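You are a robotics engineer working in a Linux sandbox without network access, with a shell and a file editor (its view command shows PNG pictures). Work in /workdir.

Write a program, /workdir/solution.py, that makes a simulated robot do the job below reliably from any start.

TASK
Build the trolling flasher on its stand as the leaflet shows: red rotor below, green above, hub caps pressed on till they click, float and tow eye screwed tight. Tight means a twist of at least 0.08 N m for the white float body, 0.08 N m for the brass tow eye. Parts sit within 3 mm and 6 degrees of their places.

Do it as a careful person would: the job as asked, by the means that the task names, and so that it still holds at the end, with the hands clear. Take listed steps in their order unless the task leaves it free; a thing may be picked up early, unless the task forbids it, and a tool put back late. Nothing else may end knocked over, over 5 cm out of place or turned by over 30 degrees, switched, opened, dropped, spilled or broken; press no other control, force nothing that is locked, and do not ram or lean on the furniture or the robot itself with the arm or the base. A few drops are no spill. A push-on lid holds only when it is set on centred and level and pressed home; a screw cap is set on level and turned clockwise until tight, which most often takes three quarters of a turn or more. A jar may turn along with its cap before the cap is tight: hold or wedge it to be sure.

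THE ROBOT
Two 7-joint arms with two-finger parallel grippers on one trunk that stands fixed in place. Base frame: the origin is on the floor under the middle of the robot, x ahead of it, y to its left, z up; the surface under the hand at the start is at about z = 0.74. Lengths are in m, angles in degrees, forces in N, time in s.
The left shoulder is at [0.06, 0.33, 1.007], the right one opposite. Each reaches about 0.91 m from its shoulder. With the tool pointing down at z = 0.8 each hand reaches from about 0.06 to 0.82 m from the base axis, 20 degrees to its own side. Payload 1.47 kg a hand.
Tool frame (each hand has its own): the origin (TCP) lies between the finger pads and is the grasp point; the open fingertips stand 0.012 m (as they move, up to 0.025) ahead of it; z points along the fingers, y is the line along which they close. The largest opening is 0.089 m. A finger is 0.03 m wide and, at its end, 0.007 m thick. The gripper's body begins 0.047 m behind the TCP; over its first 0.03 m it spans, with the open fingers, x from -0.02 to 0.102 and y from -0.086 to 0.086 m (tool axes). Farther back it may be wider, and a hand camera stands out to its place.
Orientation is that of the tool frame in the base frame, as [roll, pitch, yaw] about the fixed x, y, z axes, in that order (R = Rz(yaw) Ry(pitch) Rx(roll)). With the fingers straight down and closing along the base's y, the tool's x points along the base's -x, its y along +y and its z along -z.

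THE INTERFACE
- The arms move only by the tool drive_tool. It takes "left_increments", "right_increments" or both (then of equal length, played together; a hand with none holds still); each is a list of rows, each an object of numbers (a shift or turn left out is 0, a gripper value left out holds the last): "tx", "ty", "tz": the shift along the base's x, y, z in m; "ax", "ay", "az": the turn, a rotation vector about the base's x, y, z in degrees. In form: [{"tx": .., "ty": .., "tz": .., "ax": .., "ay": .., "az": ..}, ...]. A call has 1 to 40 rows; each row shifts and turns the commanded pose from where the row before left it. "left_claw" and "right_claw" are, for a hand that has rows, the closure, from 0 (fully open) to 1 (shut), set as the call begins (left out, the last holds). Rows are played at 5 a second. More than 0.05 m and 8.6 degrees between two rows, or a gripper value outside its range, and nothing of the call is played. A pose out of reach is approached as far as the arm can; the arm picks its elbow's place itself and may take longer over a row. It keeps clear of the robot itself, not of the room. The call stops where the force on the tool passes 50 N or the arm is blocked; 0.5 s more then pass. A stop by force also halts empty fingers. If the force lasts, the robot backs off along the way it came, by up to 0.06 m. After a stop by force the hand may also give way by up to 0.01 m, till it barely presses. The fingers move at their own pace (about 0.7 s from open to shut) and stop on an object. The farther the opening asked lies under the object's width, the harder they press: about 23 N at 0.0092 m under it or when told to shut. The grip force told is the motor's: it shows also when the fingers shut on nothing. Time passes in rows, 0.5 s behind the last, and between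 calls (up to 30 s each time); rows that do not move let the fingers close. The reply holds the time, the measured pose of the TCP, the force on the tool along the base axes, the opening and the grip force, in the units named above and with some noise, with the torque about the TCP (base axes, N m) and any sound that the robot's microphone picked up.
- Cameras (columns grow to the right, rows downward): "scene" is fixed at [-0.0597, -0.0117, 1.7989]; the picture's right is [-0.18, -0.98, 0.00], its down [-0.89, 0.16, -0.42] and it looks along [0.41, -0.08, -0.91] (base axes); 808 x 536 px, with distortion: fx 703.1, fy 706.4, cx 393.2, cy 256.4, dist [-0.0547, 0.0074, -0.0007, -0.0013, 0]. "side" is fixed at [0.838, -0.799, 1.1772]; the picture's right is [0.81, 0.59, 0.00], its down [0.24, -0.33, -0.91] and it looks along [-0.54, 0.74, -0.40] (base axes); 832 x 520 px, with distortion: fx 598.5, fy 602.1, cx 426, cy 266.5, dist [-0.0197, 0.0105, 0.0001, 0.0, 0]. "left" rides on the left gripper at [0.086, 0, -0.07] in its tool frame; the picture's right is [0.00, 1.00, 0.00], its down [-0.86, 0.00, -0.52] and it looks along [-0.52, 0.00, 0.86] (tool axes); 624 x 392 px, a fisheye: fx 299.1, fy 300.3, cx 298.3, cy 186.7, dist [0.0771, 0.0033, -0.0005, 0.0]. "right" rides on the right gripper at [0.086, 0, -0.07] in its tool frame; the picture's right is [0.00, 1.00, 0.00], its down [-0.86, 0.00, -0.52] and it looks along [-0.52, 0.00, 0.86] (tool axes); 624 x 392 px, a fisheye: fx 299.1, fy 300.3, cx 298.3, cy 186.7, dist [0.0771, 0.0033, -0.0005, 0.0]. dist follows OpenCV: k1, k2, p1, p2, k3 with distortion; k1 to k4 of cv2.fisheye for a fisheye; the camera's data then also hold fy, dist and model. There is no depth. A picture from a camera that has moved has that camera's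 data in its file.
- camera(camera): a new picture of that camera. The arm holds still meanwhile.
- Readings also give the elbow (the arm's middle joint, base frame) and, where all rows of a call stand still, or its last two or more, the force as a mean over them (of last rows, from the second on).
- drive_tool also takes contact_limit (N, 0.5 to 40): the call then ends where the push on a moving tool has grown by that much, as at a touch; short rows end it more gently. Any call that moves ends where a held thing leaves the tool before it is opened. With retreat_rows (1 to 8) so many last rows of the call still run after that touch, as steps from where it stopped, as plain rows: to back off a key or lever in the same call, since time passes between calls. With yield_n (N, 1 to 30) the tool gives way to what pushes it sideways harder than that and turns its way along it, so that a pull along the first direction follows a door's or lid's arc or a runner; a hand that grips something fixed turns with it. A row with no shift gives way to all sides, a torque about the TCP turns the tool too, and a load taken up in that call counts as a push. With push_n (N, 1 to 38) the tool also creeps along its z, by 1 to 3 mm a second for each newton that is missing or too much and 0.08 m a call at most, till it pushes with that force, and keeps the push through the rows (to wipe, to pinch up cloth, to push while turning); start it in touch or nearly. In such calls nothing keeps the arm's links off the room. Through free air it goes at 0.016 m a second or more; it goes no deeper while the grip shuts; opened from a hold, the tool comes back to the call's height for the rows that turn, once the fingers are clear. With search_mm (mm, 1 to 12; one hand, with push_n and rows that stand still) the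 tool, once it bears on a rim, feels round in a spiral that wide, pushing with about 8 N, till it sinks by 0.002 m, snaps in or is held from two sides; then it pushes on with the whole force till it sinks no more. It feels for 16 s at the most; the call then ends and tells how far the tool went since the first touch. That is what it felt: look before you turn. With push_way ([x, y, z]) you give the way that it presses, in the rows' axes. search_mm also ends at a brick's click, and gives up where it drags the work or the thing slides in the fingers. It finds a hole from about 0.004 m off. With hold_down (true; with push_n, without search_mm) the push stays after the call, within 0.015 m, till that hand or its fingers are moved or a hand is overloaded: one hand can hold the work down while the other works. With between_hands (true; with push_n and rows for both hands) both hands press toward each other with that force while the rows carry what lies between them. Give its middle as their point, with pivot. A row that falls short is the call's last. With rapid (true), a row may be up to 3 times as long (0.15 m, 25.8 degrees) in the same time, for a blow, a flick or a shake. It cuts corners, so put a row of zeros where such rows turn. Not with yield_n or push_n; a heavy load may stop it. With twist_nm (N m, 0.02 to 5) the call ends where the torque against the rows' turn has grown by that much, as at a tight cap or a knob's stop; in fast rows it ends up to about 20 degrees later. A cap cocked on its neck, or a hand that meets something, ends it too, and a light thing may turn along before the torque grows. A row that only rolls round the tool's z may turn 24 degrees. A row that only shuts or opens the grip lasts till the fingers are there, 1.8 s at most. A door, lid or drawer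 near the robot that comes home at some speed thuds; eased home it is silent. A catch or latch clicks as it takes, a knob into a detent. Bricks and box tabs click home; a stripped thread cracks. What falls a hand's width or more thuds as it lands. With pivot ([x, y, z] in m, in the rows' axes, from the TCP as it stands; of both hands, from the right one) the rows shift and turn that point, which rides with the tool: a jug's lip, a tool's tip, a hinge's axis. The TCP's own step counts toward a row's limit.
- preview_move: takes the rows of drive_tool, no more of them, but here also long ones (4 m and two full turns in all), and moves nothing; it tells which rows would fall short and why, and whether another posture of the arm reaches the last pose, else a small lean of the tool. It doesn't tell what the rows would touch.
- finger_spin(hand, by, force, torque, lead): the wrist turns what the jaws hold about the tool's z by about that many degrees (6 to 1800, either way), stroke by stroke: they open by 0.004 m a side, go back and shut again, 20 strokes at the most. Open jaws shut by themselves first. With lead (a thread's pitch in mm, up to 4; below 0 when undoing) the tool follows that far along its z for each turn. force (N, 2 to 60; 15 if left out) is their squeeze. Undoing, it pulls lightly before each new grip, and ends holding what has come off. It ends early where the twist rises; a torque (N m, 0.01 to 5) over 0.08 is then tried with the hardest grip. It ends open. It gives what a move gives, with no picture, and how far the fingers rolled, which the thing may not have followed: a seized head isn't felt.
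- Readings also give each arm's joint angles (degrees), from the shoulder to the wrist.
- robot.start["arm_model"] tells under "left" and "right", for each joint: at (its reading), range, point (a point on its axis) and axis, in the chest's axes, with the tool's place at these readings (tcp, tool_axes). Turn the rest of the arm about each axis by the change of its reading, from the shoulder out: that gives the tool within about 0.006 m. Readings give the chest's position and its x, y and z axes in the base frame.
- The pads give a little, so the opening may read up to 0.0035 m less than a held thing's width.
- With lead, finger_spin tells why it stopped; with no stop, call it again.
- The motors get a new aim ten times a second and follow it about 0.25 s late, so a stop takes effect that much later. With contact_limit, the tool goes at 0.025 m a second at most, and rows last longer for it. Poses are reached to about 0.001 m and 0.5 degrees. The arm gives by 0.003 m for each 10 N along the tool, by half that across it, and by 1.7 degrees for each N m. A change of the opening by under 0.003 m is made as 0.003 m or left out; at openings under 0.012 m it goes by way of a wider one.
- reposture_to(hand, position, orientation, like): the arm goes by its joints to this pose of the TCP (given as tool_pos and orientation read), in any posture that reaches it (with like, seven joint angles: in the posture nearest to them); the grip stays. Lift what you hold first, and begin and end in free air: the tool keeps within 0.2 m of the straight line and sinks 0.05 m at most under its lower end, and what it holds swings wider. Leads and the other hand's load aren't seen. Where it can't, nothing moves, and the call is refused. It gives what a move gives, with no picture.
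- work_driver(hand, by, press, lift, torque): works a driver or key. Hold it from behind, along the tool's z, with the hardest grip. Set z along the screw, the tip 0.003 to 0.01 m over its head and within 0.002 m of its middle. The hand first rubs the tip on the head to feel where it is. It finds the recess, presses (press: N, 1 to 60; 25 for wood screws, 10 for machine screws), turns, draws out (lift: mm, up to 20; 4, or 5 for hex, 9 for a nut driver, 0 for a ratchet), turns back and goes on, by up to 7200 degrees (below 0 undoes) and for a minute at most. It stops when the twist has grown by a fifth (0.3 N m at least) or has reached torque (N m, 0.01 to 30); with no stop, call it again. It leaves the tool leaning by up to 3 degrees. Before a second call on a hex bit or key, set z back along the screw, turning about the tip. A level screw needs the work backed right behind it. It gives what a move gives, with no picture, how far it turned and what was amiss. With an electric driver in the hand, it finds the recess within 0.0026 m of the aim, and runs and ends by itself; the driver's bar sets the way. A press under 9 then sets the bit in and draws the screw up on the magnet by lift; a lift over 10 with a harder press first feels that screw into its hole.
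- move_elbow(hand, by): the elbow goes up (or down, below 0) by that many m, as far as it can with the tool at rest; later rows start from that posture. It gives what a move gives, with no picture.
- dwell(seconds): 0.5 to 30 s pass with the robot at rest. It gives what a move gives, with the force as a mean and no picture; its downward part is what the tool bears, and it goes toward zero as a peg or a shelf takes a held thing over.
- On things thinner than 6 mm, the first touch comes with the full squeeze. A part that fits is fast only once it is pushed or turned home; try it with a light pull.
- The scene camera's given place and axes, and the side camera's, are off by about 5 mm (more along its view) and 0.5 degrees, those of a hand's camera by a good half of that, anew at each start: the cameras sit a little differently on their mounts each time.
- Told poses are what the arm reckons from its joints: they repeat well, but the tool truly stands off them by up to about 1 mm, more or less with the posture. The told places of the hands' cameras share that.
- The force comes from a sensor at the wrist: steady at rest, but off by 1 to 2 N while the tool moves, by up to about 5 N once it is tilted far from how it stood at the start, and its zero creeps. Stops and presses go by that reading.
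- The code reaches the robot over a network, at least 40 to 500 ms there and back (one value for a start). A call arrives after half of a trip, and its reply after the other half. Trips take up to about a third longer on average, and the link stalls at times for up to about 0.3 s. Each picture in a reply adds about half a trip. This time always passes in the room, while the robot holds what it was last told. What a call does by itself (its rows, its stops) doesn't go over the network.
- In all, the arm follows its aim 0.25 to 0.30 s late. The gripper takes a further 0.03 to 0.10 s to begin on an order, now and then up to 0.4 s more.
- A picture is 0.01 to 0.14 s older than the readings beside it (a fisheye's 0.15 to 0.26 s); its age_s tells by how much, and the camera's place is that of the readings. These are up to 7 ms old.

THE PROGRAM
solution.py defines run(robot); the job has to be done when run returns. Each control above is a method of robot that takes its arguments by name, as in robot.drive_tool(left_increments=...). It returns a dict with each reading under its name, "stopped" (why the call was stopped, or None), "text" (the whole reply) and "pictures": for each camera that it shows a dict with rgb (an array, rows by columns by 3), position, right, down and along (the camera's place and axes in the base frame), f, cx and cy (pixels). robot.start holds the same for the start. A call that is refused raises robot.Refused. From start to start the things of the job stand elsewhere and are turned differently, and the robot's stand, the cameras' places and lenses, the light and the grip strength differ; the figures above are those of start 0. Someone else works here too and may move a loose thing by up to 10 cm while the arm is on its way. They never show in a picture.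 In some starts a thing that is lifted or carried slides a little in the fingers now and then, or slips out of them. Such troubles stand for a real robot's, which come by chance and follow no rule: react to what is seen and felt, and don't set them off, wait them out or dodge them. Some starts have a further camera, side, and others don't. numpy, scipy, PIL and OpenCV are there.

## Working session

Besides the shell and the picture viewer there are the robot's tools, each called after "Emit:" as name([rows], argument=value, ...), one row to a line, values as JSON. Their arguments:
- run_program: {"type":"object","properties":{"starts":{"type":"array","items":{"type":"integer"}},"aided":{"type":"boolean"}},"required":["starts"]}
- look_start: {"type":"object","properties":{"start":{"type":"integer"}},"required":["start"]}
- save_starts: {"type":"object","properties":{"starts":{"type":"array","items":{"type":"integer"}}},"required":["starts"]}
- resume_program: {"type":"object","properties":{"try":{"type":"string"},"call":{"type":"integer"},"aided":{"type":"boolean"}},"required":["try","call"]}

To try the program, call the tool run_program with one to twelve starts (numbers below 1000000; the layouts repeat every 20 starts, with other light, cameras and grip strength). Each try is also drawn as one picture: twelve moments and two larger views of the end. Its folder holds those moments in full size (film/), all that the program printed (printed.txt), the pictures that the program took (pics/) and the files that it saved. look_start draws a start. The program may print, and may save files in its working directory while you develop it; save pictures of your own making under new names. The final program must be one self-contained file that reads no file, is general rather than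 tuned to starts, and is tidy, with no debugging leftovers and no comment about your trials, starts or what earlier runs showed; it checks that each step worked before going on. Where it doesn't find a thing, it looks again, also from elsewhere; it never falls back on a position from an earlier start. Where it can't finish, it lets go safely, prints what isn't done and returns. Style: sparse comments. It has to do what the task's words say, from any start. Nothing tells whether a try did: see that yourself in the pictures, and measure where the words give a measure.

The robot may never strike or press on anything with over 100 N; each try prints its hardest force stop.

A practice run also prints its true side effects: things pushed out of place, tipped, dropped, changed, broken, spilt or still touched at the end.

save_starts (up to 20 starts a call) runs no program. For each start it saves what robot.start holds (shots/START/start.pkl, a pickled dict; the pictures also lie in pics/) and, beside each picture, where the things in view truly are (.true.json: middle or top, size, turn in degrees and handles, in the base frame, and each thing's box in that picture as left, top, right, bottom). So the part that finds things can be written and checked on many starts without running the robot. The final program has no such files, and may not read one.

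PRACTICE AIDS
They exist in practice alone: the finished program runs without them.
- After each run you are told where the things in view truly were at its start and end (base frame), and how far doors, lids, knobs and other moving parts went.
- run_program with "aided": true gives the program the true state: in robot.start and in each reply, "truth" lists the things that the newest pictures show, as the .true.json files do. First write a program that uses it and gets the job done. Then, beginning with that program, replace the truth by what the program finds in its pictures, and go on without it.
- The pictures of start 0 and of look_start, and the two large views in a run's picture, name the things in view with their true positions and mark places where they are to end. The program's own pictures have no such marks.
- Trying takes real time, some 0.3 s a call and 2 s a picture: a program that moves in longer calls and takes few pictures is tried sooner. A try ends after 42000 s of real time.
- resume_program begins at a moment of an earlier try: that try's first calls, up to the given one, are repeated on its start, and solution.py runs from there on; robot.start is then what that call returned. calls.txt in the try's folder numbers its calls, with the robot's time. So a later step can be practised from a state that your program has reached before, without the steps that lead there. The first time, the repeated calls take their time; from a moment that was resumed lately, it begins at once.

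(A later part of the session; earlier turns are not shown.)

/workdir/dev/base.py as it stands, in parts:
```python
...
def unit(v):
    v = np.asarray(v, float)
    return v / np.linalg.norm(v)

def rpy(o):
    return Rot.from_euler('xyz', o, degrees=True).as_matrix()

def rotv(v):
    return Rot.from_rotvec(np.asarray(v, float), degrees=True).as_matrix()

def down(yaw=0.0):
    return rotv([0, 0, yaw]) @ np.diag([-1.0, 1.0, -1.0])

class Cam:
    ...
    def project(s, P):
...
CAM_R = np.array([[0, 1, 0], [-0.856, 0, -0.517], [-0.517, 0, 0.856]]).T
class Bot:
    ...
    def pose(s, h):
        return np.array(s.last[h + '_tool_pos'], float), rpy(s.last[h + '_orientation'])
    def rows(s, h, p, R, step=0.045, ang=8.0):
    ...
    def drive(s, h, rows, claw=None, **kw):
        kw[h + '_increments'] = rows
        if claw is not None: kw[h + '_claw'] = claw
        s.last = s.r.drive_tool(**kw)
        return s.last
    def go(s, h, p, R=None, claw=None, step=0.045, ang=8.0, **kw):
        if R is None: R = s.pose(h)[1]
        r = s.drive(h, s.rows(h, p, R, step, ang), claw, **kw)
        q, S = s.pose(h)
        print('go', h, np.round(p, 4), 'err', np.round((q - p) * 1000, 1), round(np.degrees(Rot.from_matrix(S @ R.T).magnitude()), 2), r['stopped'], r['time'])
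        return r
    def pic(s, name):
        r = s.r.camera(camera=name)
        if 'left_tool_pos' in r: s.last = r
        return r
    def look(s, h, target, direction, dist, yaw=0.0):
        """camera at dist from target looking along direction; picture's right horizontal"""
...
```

View /workdir/tmp/leaf.png

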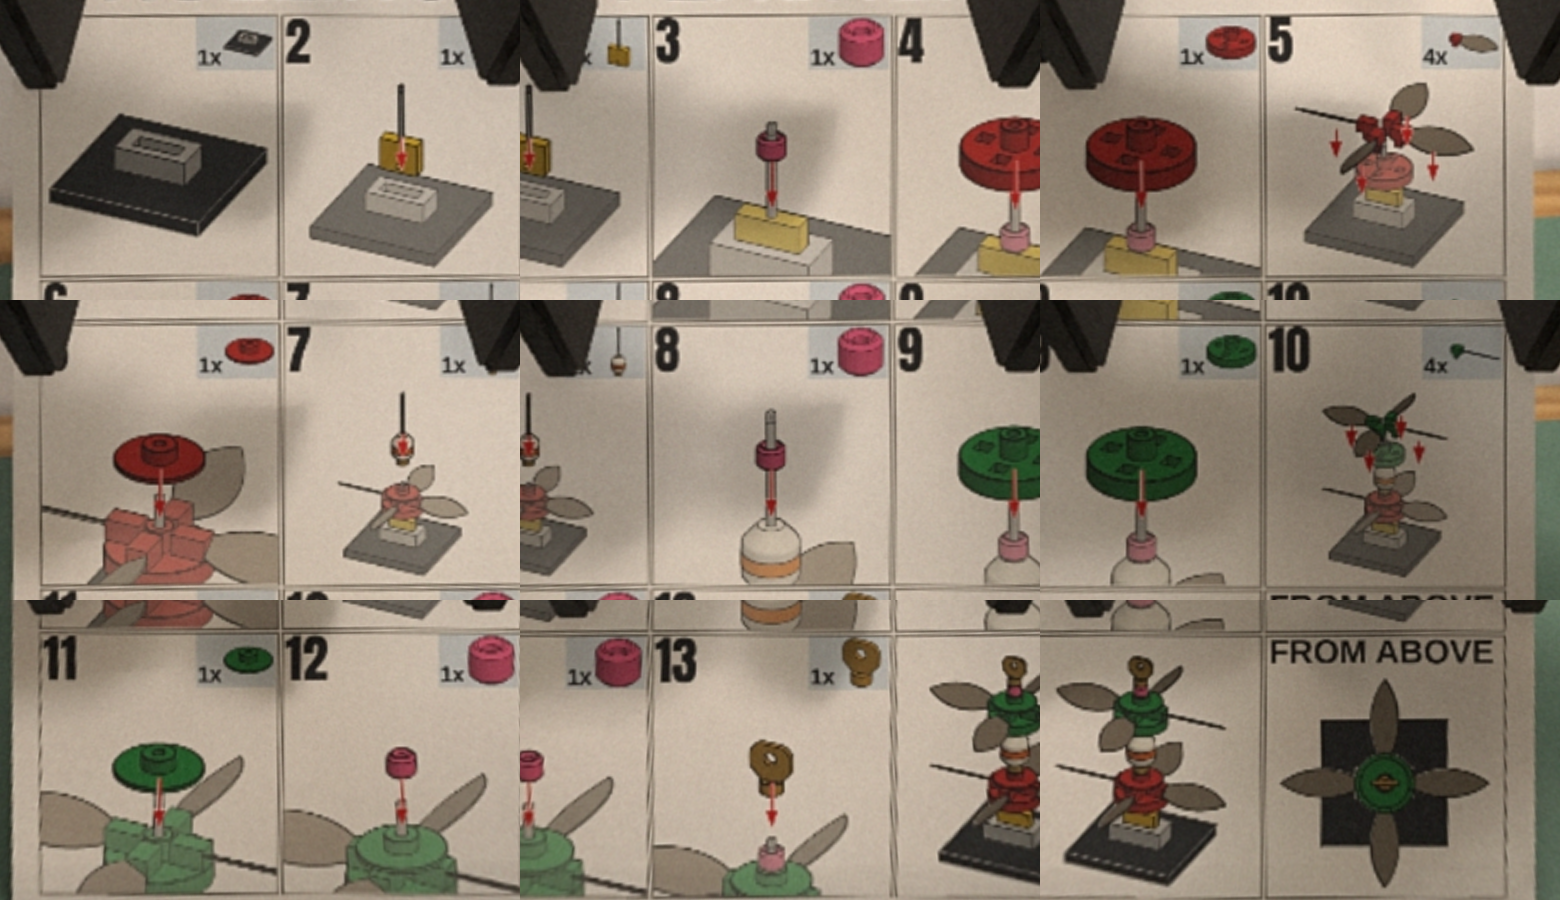

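```bash
cd /workdir
cat > dev/e2.py <<'EOF'
SH = {'left': np.array([0.06, 0.33]), 'right': np.array([0.06, -0.33])}
def run(robot):
    b = Bot(robot)
    yawnow = {'left': 0.0, 'right': 0.0}
    def view(h, T, rel, elev, dist):
        az = math.degrees(math.atan2(*(np.array(T[:2]) - SH[h])[::-1]))
        yaw = az + rel
        while abs(yaw - yawnow[h]) > 100:
            yawnow[h] += 100 * np.sign(yaw - yawnow[h])
            p = b.pose(h)[0]; p[2] = max(p[2], 0.88)
            b.go(h, p, down(yawnow[h]))
        dirn = rotv([0, 0, yaw]) @ [math.cos(math.radians(elev)), 0, -math.sin(math.radians(elev))]
        p, R = b.look(h, T, dirn, dist, yaw=yaw)
        lo = 0.80
        if p[2] < lo: p[2] = lo
        yawnow[h] = yaw
        b.go(h, p, R)
        b.drive(h, [{}])
        b.pic(h)
    def up(h, T):
        p, R = b.pose(h); p[2] = 0.92; b.go(h, p, down(yawnow[h]))
        b.go(h, [T[0], T[1], 0.92], down(yawnow[h]))
    b.go('left', [0.36, 0.25, 1.05], down(30)); yawnow['left'] = 30
    rels = [(40, 45), (100, 60), (160, 40), (220, 70), (280, 45)]
    for T in ([0.31, -0.25, 0.76], [0.375, -0.27, 0.76], [0.32, -0.41, 0.76], [0.255, -0.35, 0.75], [0.43, -0.47, 0.75], [0.45, -0.27, 0.765]):
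        up('right', T)
        for rel, elev in rels:
            view('right', T, rel, elev, 0.135)
        rels = rels[::-1]
    up('right', [0.35, -0.45])
    rels = [(40, 45), (100, 60), (160, 40), (220, 70), (280, 45)]
    for T in ([0.27, 0.23, 0.76], [0.435, 0.35, 0.75], [0.44, 0.21, 0.765], [0.43, -0.06, 0.76]):
        up('left', T)
        for rel, elev in rels:
            view('left', T, rel, elev, 0.135)
        rels = rels[::-1]
    T = [0.36, 0.11, 0.82]
    up('left', T)
    for rel, elev in [(40, 35), (100, 35), (160, 35), (220, 35), (280, 35)]:
        view('left', T, rel, elev, 0.16)
EOF
cat dev/base.py dev/e2.py > solution.py
```

```text
(no output)
```

Emit:
run_program(starts=[0])

```text
start 0: the program ran to its end; ended at 279 s after 190 calls; force stops 0; side effects: pressed on wallx+ with the arm or base; picture: runs/003_start0/film.png
truly, at the start (base frame, m): rigging stand middle [0.43, -0.062, 0.756], turned -123.0 degrees; yellow keel weight middle [0.36, 0.11, 0.797], turned -90.0 degrees; pink spacer bead middle [0.465, 0.258, 0.758], turned 100.0 degrees; pink spacer bead middle [0.315, 0.073, 0.758], turned -104.0 degrees; pink spacer bead middle [0.267, -0.313, 0.746], turned -74.0 degrees; red rotor hub middle [0.266, 0.24, 0.762], turned 7.0 degrees; red leaf vane middle [0.435, 0.364, 0.751], turned 10.0 degrees; red leaf vane middle [0.457, 0.221, 0.766], turned 0.0 degrees; red leaf vane middle [0.457, 0.159, 0.766], turned 0.0 degrees; red leaf vane middle [0.457, 0.097, 0.766], turned 0.0 degrees; green rotor hub middle [0.25, -0.373, 0.752], turned 136.0 degrees; green leaf vane middle [0.461, -0.251, 0.766], turned 0.0 degrees; green leaf vane middle [0.421, -0.487, 0.751], turned -180.0 degrees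; green leaf vane middle [0.32, -0.426, 0.762], turned -116.0 degrees; green leaf vane middle [0.534, -0.437, 0.752], turned 0.0 degrees; red hub cap middle [0.34, 0.204, 0.757], turned -90.0 degrees
truly, at the end (base frame, m): rigging stand middle [0.43, -0.062, 0.756], turned -123.0 degrees; yellow keel weight middle [0.36, 0.11, 0.797], turned -90.0 degrees; pink spacer bead middle [0.315, 0.073, 0.758], turned -104.0 degrees; pink spacer bead middle [0.267, -0.313, 0.746], turned -74.0 degrees; red rotor hub middle [0.266, 0.24, 0.762], turned 7.0 degrees; red leaf vane middle [0.435, 0.364, 0.751], turned 10.0 degrees; red leaf vane middle [0.457, 0.221, 0.766], turned 0.0 degrees; red leaf vane middle [0.457, 0.159, 0.766], turned 0.0 degrees; red leaf vane middle [0.457, 0.097, 0.766], turned 0.0 degrees; green rotor hub middle [0.25, -0.373, 0.752], turned 136.0 degrees; green leaf vane middle [0.461, -0.251, 0.766], turned 0.0 degrees; green leaf vane middle [0.421, -0.487, 0.751], turned -180.0 degrees; green leaf vane middle [0.32, -0.426, 0.762], turned -116.0 degrees; green leaf vane middle [0.534, -0.437, 0.752], turned 0.0 degrees; red hub cap middle [0.34, 0.204, 0.757], turned -90.0 degrees; green hub cap middle [0.367, -0.325, 0.757], turned -77.0 degrees
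28 0.2296 0.92  ] err [   0.    -1.3 -107.7] 86.24 stopped in row 2 (left hand): the arm was blocked (forearm on something outside); the commanded pose is now the measured one 177.7
go left [0.435 0.35  0.92 ] err [-122.9  -92.3  -81.2] 65.06 stopped in row 5 (left hand): the arm was blocked (forearm on something outside); the commanded pose is now the measured one 180.2
go left [0.4361 0.3453 0.8   ] err [-0.4 -0.1  1.1] 0.13 None 183.6
go left [0.417  0.3331 0.8   ] err [ 0.6 -0.2  0.2] 0.27 None 187.9
go left [0.4344 0.3502 0.8   ] err [ 0.6  0.5 -0.4] 0.35 None 192.2
go left [0.4311 0.3667 0.8   ] err [  0.7 -13.7   2.1] 19.11 stopped in row 7 (left hand): the arm was blocked (forearm on something outside); the commanded pose is now the measured one 197.1
go left [0.4385 0.3533 0.8   ] err [-0.1 -5.3  2.6] 20.5 stopped in row 9 (left hand): the arm was blocked (forearm on something outside); the commanded pose is now the measured one 202.4
go left [0.4384 0.348  0.92  ] err [  0.7  -1.5 -93. ] 19.37 stopped in row 3 (left hand): the arm was blocked (forearm on something outside); the commanded pose is now the measured one 206.1
go left [0.44 0.21 0.92] err [ 0.2  1.  -0.6] 0.23 None 208.6
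go left [0.4444 0.2118 0.8131] err [ 0.1 -0.6  1.3] 0.25 None 211.1
go left [0.4422 0.227  0.8102] err [ 0.1  0.2 -0.2] 0.24 None 215.2
go left [0.4395 0.2104 0.8134] err [ 0.5 -0.3 -0.2] 0.27 None 219.3
go left [0.4172 0.2006 0.8066] err [-0.2  0.1  0.3] 0.26 None 223.7
go left [0.4394 0.2052 0.8131] err [ 0.5 -1.1  0.8] 0.33 None 228.0
go left [0.4399 0.2046 0.92  ] err [-0.7  0.4 -0.2] 0.32 None 231.1
go left [ 0.43 -0.06  0.92] err [1.4 1.  0.5] 0.1 None 234.0
go left [ 0.4271 -0.0639  0.8081] err [-0.1 -0.8 -0.8] 0.25 None 235.8
go left [ 0.4055 -0.0572  0.8016] err [ 0.8 -0.8 -0.8] 0.3 None 241.0
go left [ 0.4298 -0.0594  0.8084] err [ 0.  -0.5  0.7] 0.42 None 245.3
go left [ 0.4402 -0.0463  0.8052] err [-0.2  0.1  0.3] 0.44 None 249.4
go left [ 0.4348 -0.0605  0.8081] err [-0.4 -0.2 -0.5] 0.25 None 253.5
go left [ 0.4343 -0.061   0.92  ] err [-0.4  0.1  0.6] 0.37 None 256.7
go left [0.36 0.11 0.92] err [ 0.1  0.1 -0.7] 0.31 None 258.8
go left [0.336  0.1084 0.8826] err [0.4 0.6 0.4] 0.39 None 260.5
go left [0.3493 0.0884 0.8826] err [ 0.4 -1.2 -0.5] 0.1 None 264.6
go left [0.3734 0.09   0.8826] err [-0.5  0.4  0.2] 0.3 None 268.7
go left [0.384  0.1116 0.8826] err [0.2 0.1 0.1] 0.33 None 272.8
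go left [0.3707 0.1316 0.8826] err [ 0.5  0.2 -0.5] 0.31 None 276.9
```

View /workdir/runs/003_start0/film.png

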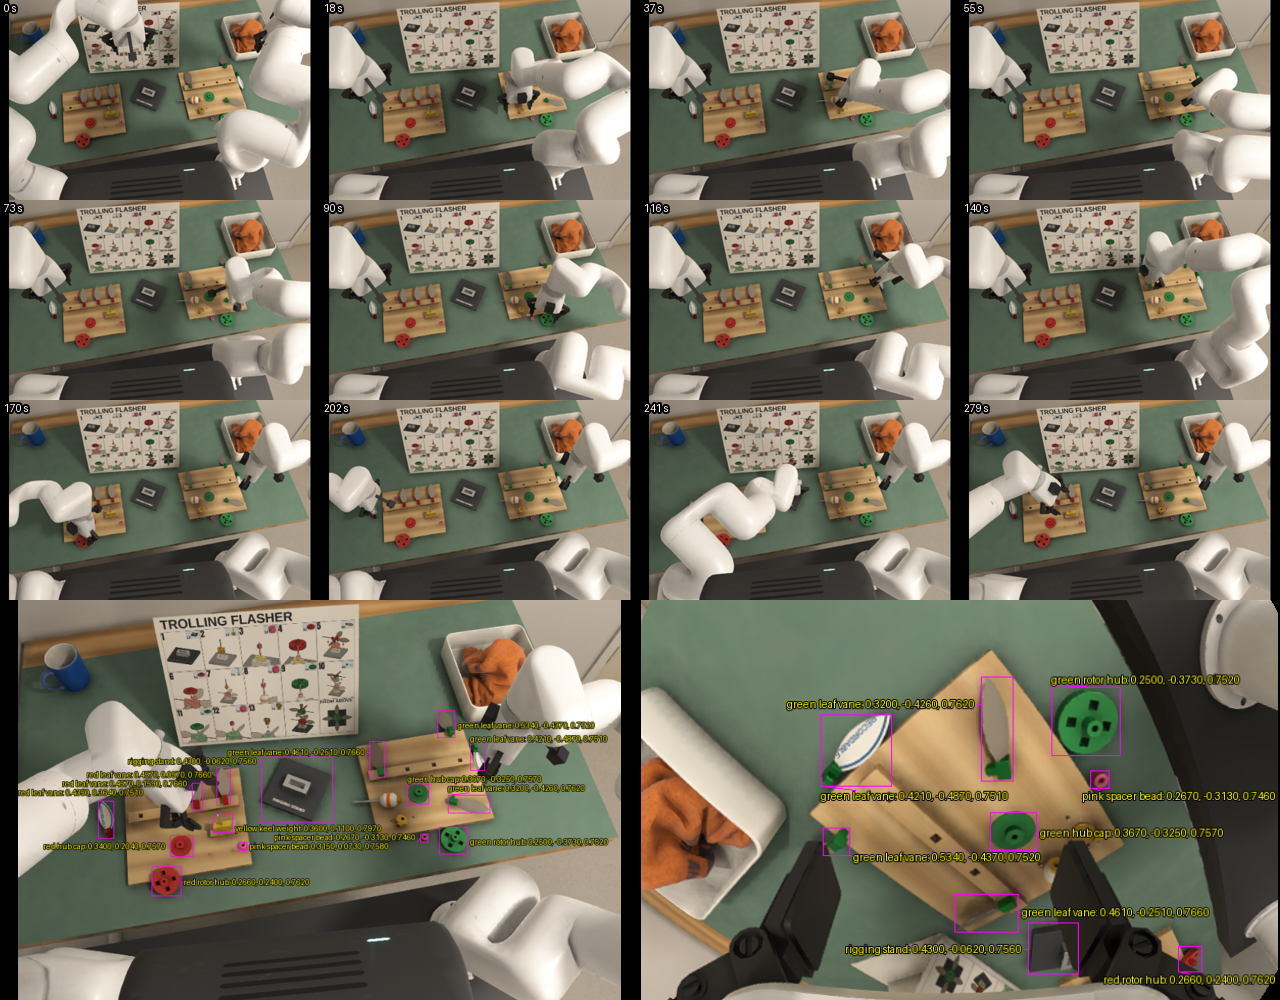

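```bash
cd /workdir; grep -n stopped runs/003_start0/printed.txt | cut -c1-170 | head -5; ls -l --time-style=full-iso runs/003_start0/ runs/002_start0 | cut -c25-; ls -l --time-style=full-iso runs/003_start0/pics/*.png | awk '{print $7,$9}' | sed -n '1p;5p;6p;7p;8p;30p;58p'; grep -n "^go" runs/003_start0/printed.txt | sed -n '45,56p' | cut -c1-130
```

```text
48:go left [0.2747 0.2312 0.8081] err [ -0.2   4.  114.3] 21.39 stopped in row 1 (left hand): the arm was blocked (forearm on something outside); the commanded pose is no
51:go left [0.2461 0.2238 0.8016] err [28.3  8.6  8.5] 66.43 stopped in row 1 (left hand): the arm was blocked (forearm on something outside); the commanded pose is now t
52:go left [0.2687 0.2254 0.8081] err [4.1 4.2 1.9] 86.92 stopped in row 6 (left hand): the arm was blocked (forearm on something outside); the commanded pose is now the 
53:go left [0.2728 0.2296 0.92  ] err [   0.    -1.3 -107.7] 86.24 stopped in row 2 (left hand): the arm was blocked (forearm on something outside); the commanded pose is
54:go left [0.435 0.35  0.92 ] err [-122.9  -92.3  -81.2] 65.06 stopped in row 5 (left hand): the arm was blocked (forearm on something outside); the commanded pose is no


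     347 1970-01-01 00:00:00.000000000 +0000 calls.txt
    4096 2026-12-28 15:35:00.927922263 +0000 film
 1224600 1970-01-01 00:00:00.000000000 +0000 film.png
    4096 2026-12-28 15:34:50.745875826 +0000 pics
    1253 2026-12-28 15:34:50.751921834 +0000 printed.txt
    4825 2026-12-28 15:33:59.367982808 +0000 solution.py



    3967 1970-01-01 00:00:00.000000000 +0000 calls.txt
    4096 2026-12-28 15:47:49.759954691 +0000 film
 1541355 1970-01-01 00:00:00.000000000 +0000 film.png
    4096 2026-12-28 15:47:24.647602338 +0000 pics
    6492 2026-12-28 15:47:20.072778046 +0000 printed.txt
    5895 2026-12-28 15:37:13.395226887 +0000 solution.py
00:00:00.000000000 runs/003_start0/pics/000_left.png
00:00:00.000000000 runs/003_start0/pics/007_right.png
00:00:00.000000000 runs/003_start0/pics/011_right.png
00:00:00.000000000 runs/003_start0/pics/015_right.png
00:00:00.000000000 runs/003_start0/pics/018_right.png
00:00:00.000000000 runs/003_start0/pics/111_right.png
00:00:00.000000000 runs/003_start0/pics/220_left.png
45:go right [ 0.35 -0.45  0.92] err [ 1.1 -0.4  0.9] 0.35 None 149.7
46:go left [0.3603 0.2497 0.92  ] err [-0.3  0.8  0.3] 0.22 None 151.2
47:go left [0.27 0.23 0.92] err [ 0.1 -0.4 -0.2] 0.22 None 152.7
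48:go left [0.2747 0.2312 0.8081] err [ -0.2   4.  114.3] 21.39 stopped in row 1 (left hand): the arm was blocked (forearm on some
49:go left [0.2746 0.2465 0.8052] err [-0.2 -0.3 -0.7] 0.18 None 160.3
50:go left [0.2696 0.2304 0.8084] err [ 0.  -0.4  0.4] 0.21 None 164.5
51:go left [0.2461 0.2238 0.8016] err [28.3  8.6  8.5] 66.43 stopped in row 1 (left hand): the arm was blocked (forearm on somethi
52:go left [0.2687 0.2254 0.8081] err [4.1 4.2 1.9] 86.92 stopped in row 6 (left hand): the arm was blocked (forearm on something 
53:go left [0.2728 0.2296 0.92  ] err [   0.    -1.3 -107.7] 86.24 stopped in row 2 (left hand): the arm was blocked (forearm on s
54:go left [0.435 0.35  0.92 ] err [-122.9  -92.3  -81.2] 65.06 stopped in row 5 (left hand): the arm was blocked (forearm on some
55:go left [0.4361 0.3453 0.8   ] err [-0.4 -0.1  1.1] 0.13 None 183.6
56:go left [0.417  0.3331 0.8   ] err [ 0.6 -0.2  0.2] 0.27 None 187.9
```

```bash
cd /workdir
cat > dev/util.py <<'EOF'
import sys,glob,json; sys.path.insert(0,'/workdir/dev')
from base import *
def load(f):
    d=json.load(open(f[:-3]+'json')); d['rgb']=cv2.imread(f)[...,::-1].copy(); c=Cam(d); c.name=f.split('/')[-1][:-4]; c.d=d; return c
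def crop(c,T,half=0.04,n=300,up=(0,0,1)):
    T=np.asarray(T,float); a=unit(T-c.p); r=unit(np.cross(a,up)); d=np.cross(a,r)
    g=np.linspace(-half,half,n); A,B=np.meshgrid(g,g)
    uv=c.project(T+A.reshape(-1,1)*r+B.reshape(-1,1)*d).reshape(n,n,2).astype(np.float32)
    im=cv2.remap(c.rgb,uv[...,0],uv[...,1],cv2.INTER_CUBIC)
    cv2.putText(im,c.name,(2,12),0,0.4,(255,255,0))
    return im
def save(f,rows):
    w=max(sum(i.shape[1] for i in r) for r in rows); out=[]
    for r in rows:
        h=max(i.shape[0] for i in r)
        x=np.hstack([np.pad(i,((0,h-i.shape[0]),(0,0),(0,0))) for i in r]); out.append(np.pad(x,((0,0),(0,w-x.shape[1]),(0,0))))
    cv2.imwrite(f,np.vstack(out)[...,::-1])
EOF
cat > tmp/v1.py <<'EOF'
import sys; sys.path.insert(0,'dev')
from util import *
R=[load(f) for f in sorted(glob.glob('runs/003_start0/pics/*right.png'))][1:]
L=[load(f) for f in sorted(glob.glob('runs/003_start0/pics/*left.png'))][1:]
print(len(R),len(L))
g=lambda im: (255*(im/255.)**0.75).astype(np.uint8)
save('tmp/a.png',[[g(crop(c,[0.31,-0.267,0.765],0.025,320)) for c in R[0:5]],[g(crop(c,[0.37,-0.25,0.765],0.06,320)) for c in R[5:10]],[g(crop(c,[0.32,-0.426,0.762],0.055,320)) for c in R[10:15]]])
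save('tmp/b.png',[[g(crop(c,[0.255,-0.36,0.75],0.05,320)) for c in R[15:20]],[g(crop(c,[0.421,-0.487,0.751],0.055,320)) for c in R[20:25]],[g(crop(c,[0.455,-0.251,0.766],0.055,320)) for c in R[25:30]]])
save('tmp/c.png',[[g(crop(c,[0.435,0.364,0.751],0.055,320)) for c in L[5:10]],[g(crop(c,[0.45,0.221,0.766],0.055,320)) for c in L[10:15]],[g(crop(c,[0.43,-0.062,0.765],0.055,320)) for c in L[15:20]],[g(crop(c,[0.36,0.11,0.8],0.055,320)) for c in L[20:25]]])
EOF
python3 tmp/v1.py
```

```text
30 25
```

View /workdir/tmp/a.png

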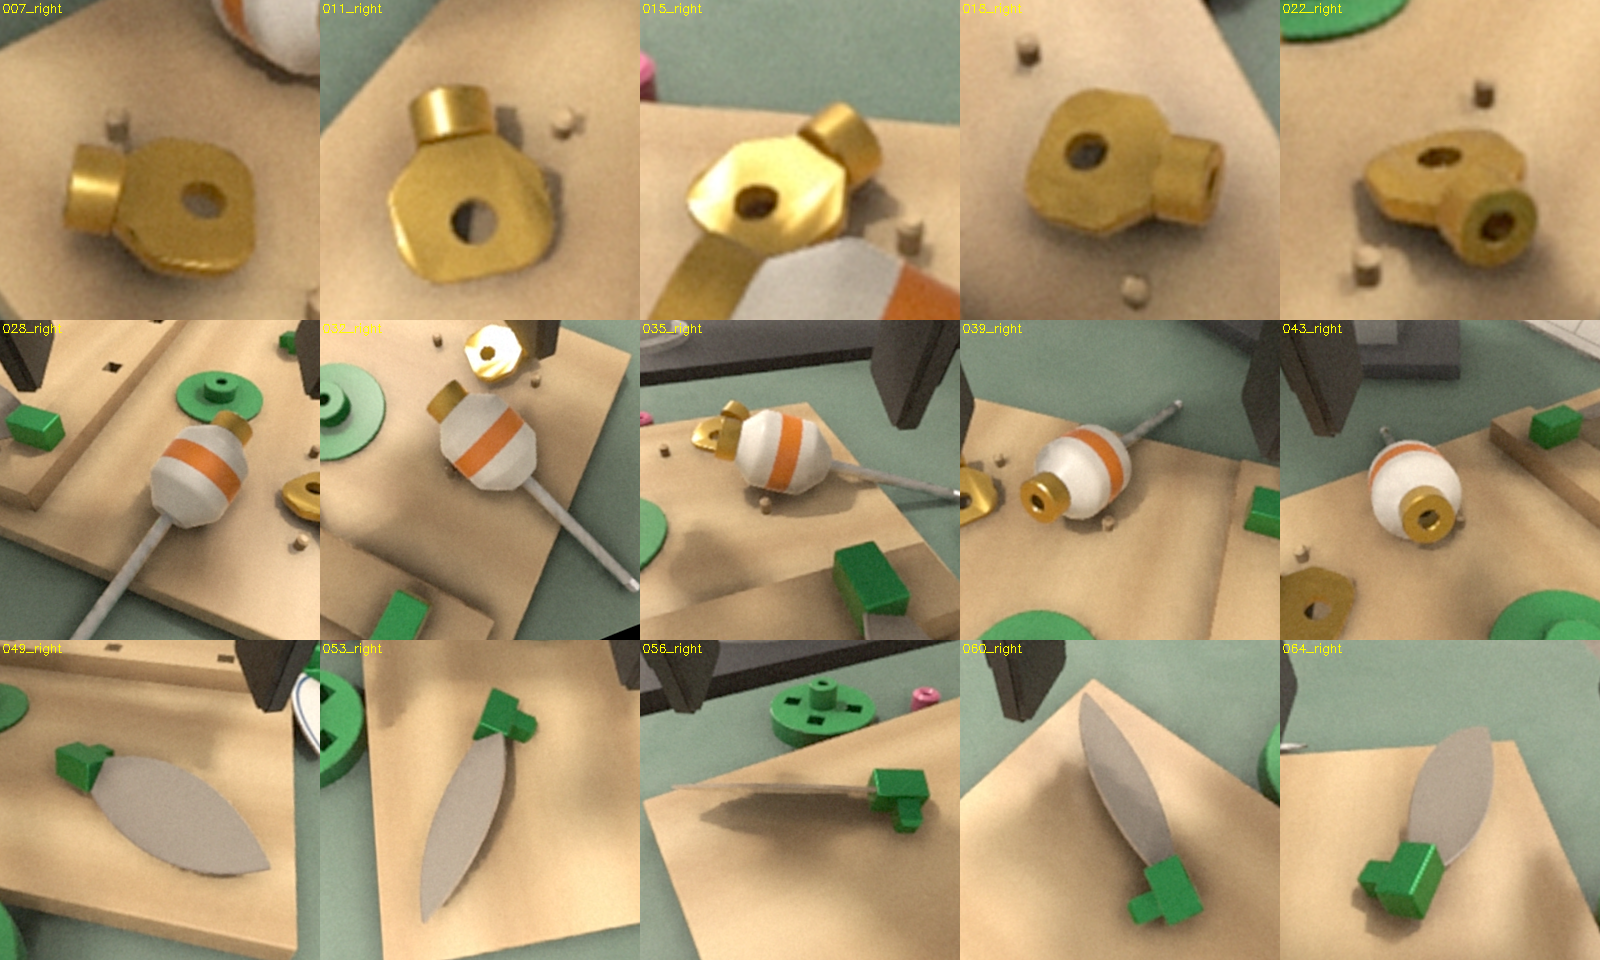

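View /workdir/tmp/b.png

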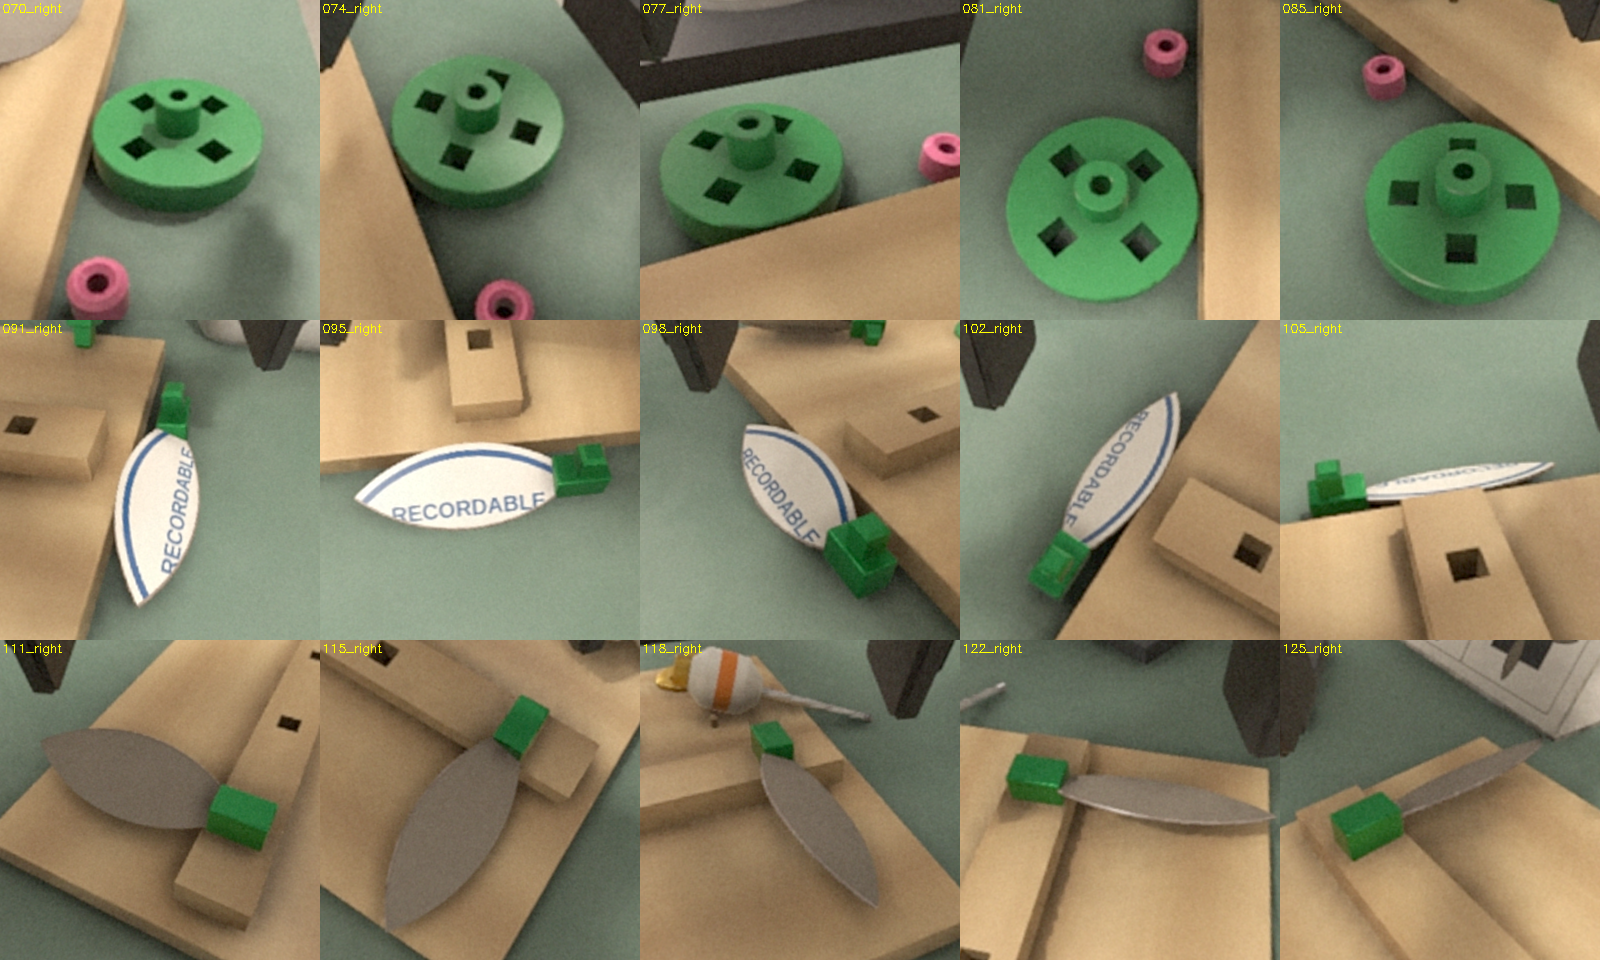

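View /workdir/tmp/c.png

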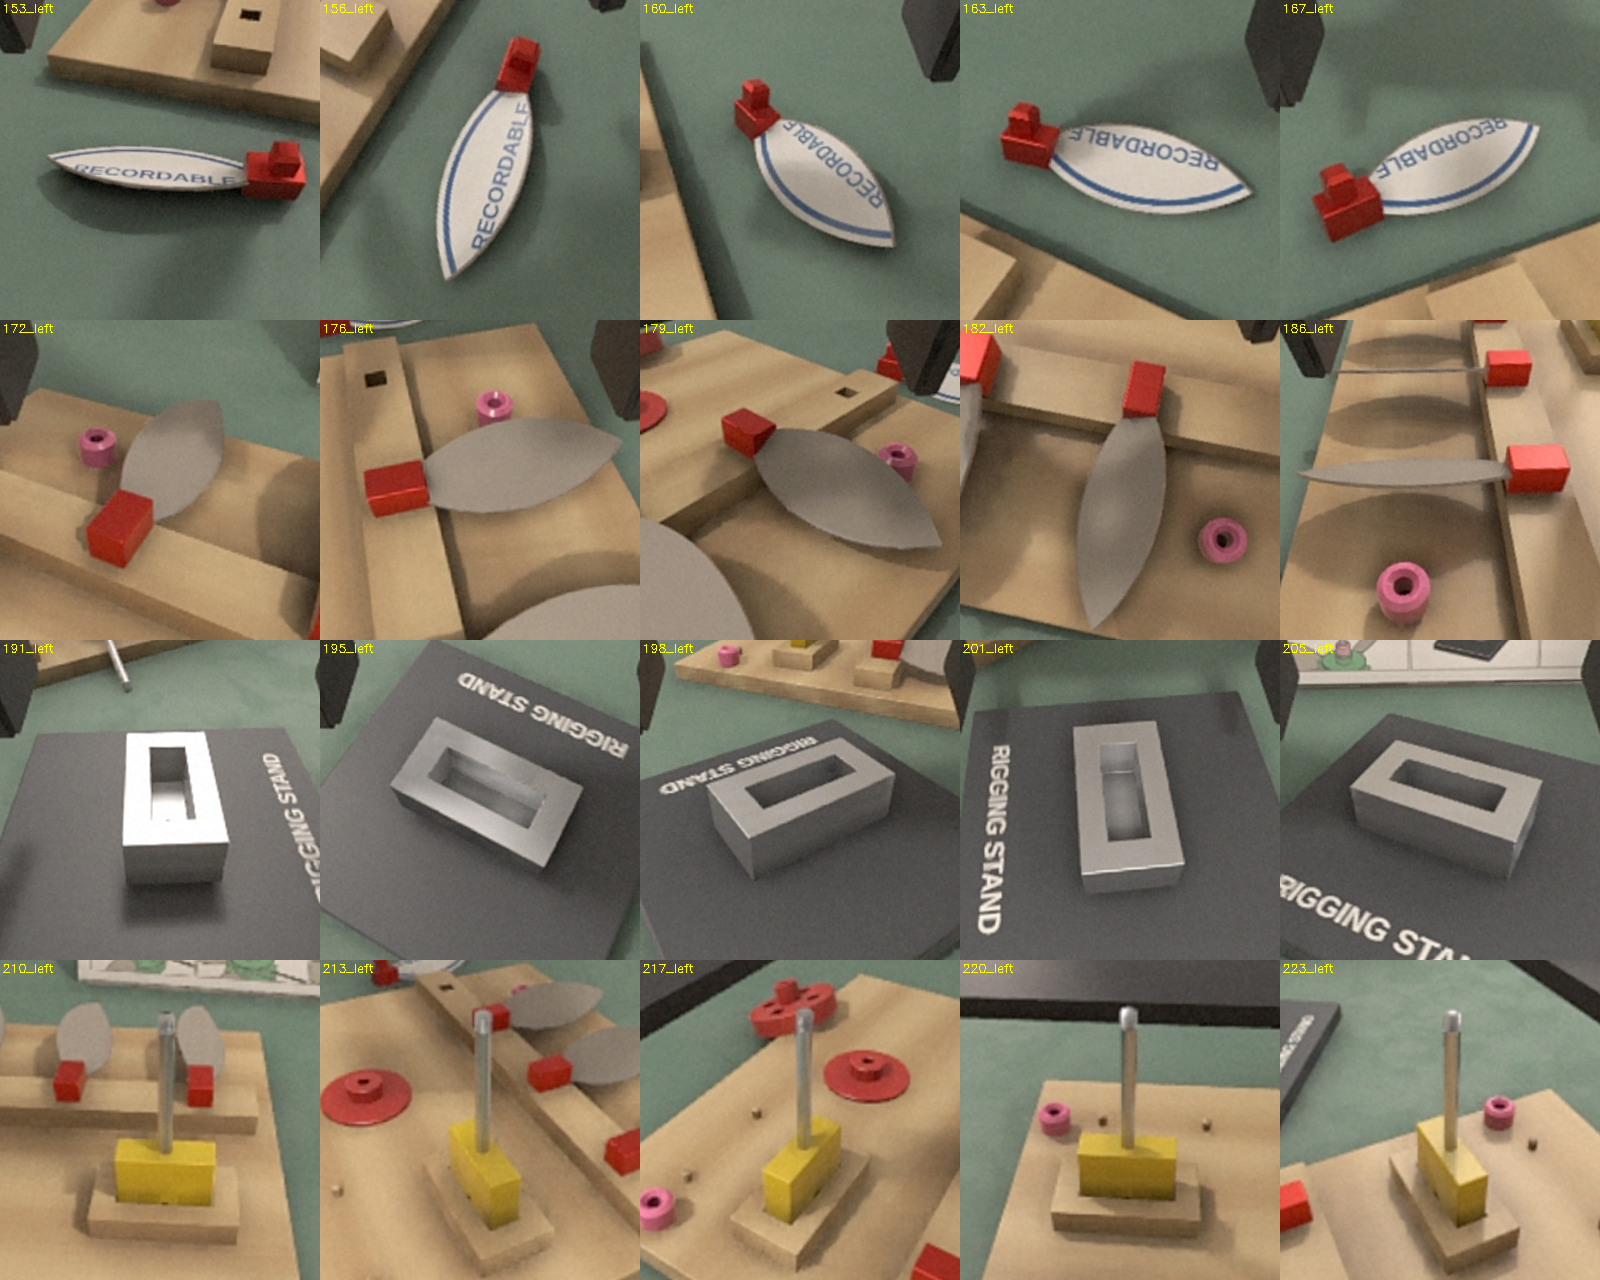

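```bash
cd /workdir; cat > tmp/v2.py <<'EOF'
import sys,pickle; sys.path.insert(0,'dev')
from util import *
ims=[];M=[]
for s in range(20):
    d=pickle.load(open(f'shots/{s}/start.pkl','rb'))
    for h in ('left','right'):
        c=Cam(d['pictures'][h]); R=rpy(d[h+'_orientation']); 
        M.append(np.r_[R.T@(c.p-d[h+'_tool_pos'])*1000, Rot.from_matrix(R.T@c.R@CAM_R.T).as_rotvec(degrees=True)])
    T=json.load(open(f'shots/{s}/pics/000_scene.true.json'))['things']
    T=[t for f in glob.glob(f'shots/{s}/pics/*.true.json') for t in json.load(open(f))['things']]
    cap=np.array([t['centre'] for t in T if t['name']=='red hub cap'][0])
    o=np.round((cap[:2]-[0.34,0.204])/0.05)*0.05
    c=Cam(d['pictures']['scene'])
    Y,X=np.meshgrid(o[1]+np.arange(0.75,-0.8,-0.004),o[0]+np.arange(0.95,0.1,-0.004))
    uv=c.project(np.c_[X.ravel(),Y.ravel(),np.full(X.size,0.745)]).reshape(*X.shape,2).astype(np.float32)
    im=cv2.remap(cv2.GaussianBlur(c.rgb,(0,0),0.8),uv[...,0],uv[...,1],cv2.INTER_LINEAR)
    for y in np.arange(-0.7,0.75,0.1):
        for x in np.arange(0.2,0.95,0.1): cv2.circle(im,(int(round((0.75-y)/0.004)),int(round((0.95-x)/0.004))),1,(255,255,0),-1)
    cv2.putText(im,f'{s} {o}',(2,12),0,0.45,(0,0,255)); ims.append(im)
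save('tmp/a.png',[ims[k:k+4] for k in range(0,20,4)])
M=np.array(M); print(M[0::2].mean(0),M[0::2].std(0)); print(M[1::2].mean(0),M[1::2].std(0))
EOF
python3 tmp/v2.py; for g in egl osmesa; do MUJOCO_GL=$g timeout 60 python3 -c "
import mujoco; print(mujoco.__version__)
m=mujoco.MjModel.from_xml_string('<mujoco><worldbody><light/><geom size=\"1\"/></worldbody></mujoco>');d=mujoco.MjData(m)
r=mujoco.Renderer(m,240,320);r.update_scene(d);print(r.render().shape)" 2>&1 | tail -2; done
```

```text
[ 8.62923702e+01  4.62022965e-02 -7.03207451e+01 -5.61164561e-03
  8.73188128e-04  2.21782650e-02] [0.86253829 0.76643548 0.14359019 0.0501884  0.04571053 0.06865806]
[ 8.62246703e+01  4.69122822e-02 -7.06598367e+01  8.30405219e-03
 -1.43960405e-03  2.35018822e-02] [0.48305637 0.60318199 0.24153999 0.05692774 0.04506362 0.06196748]
                         ^^^^^^^^^^^^^^^^^^^^^^^^^^^^^^
AttributeError: 'NoneType' object has no attribute 'eglQueryString'
                                        ^^^^^^^^^^^^^^^^
AttributeError: 'NoneType' object has no attribute 'glGetError'
```

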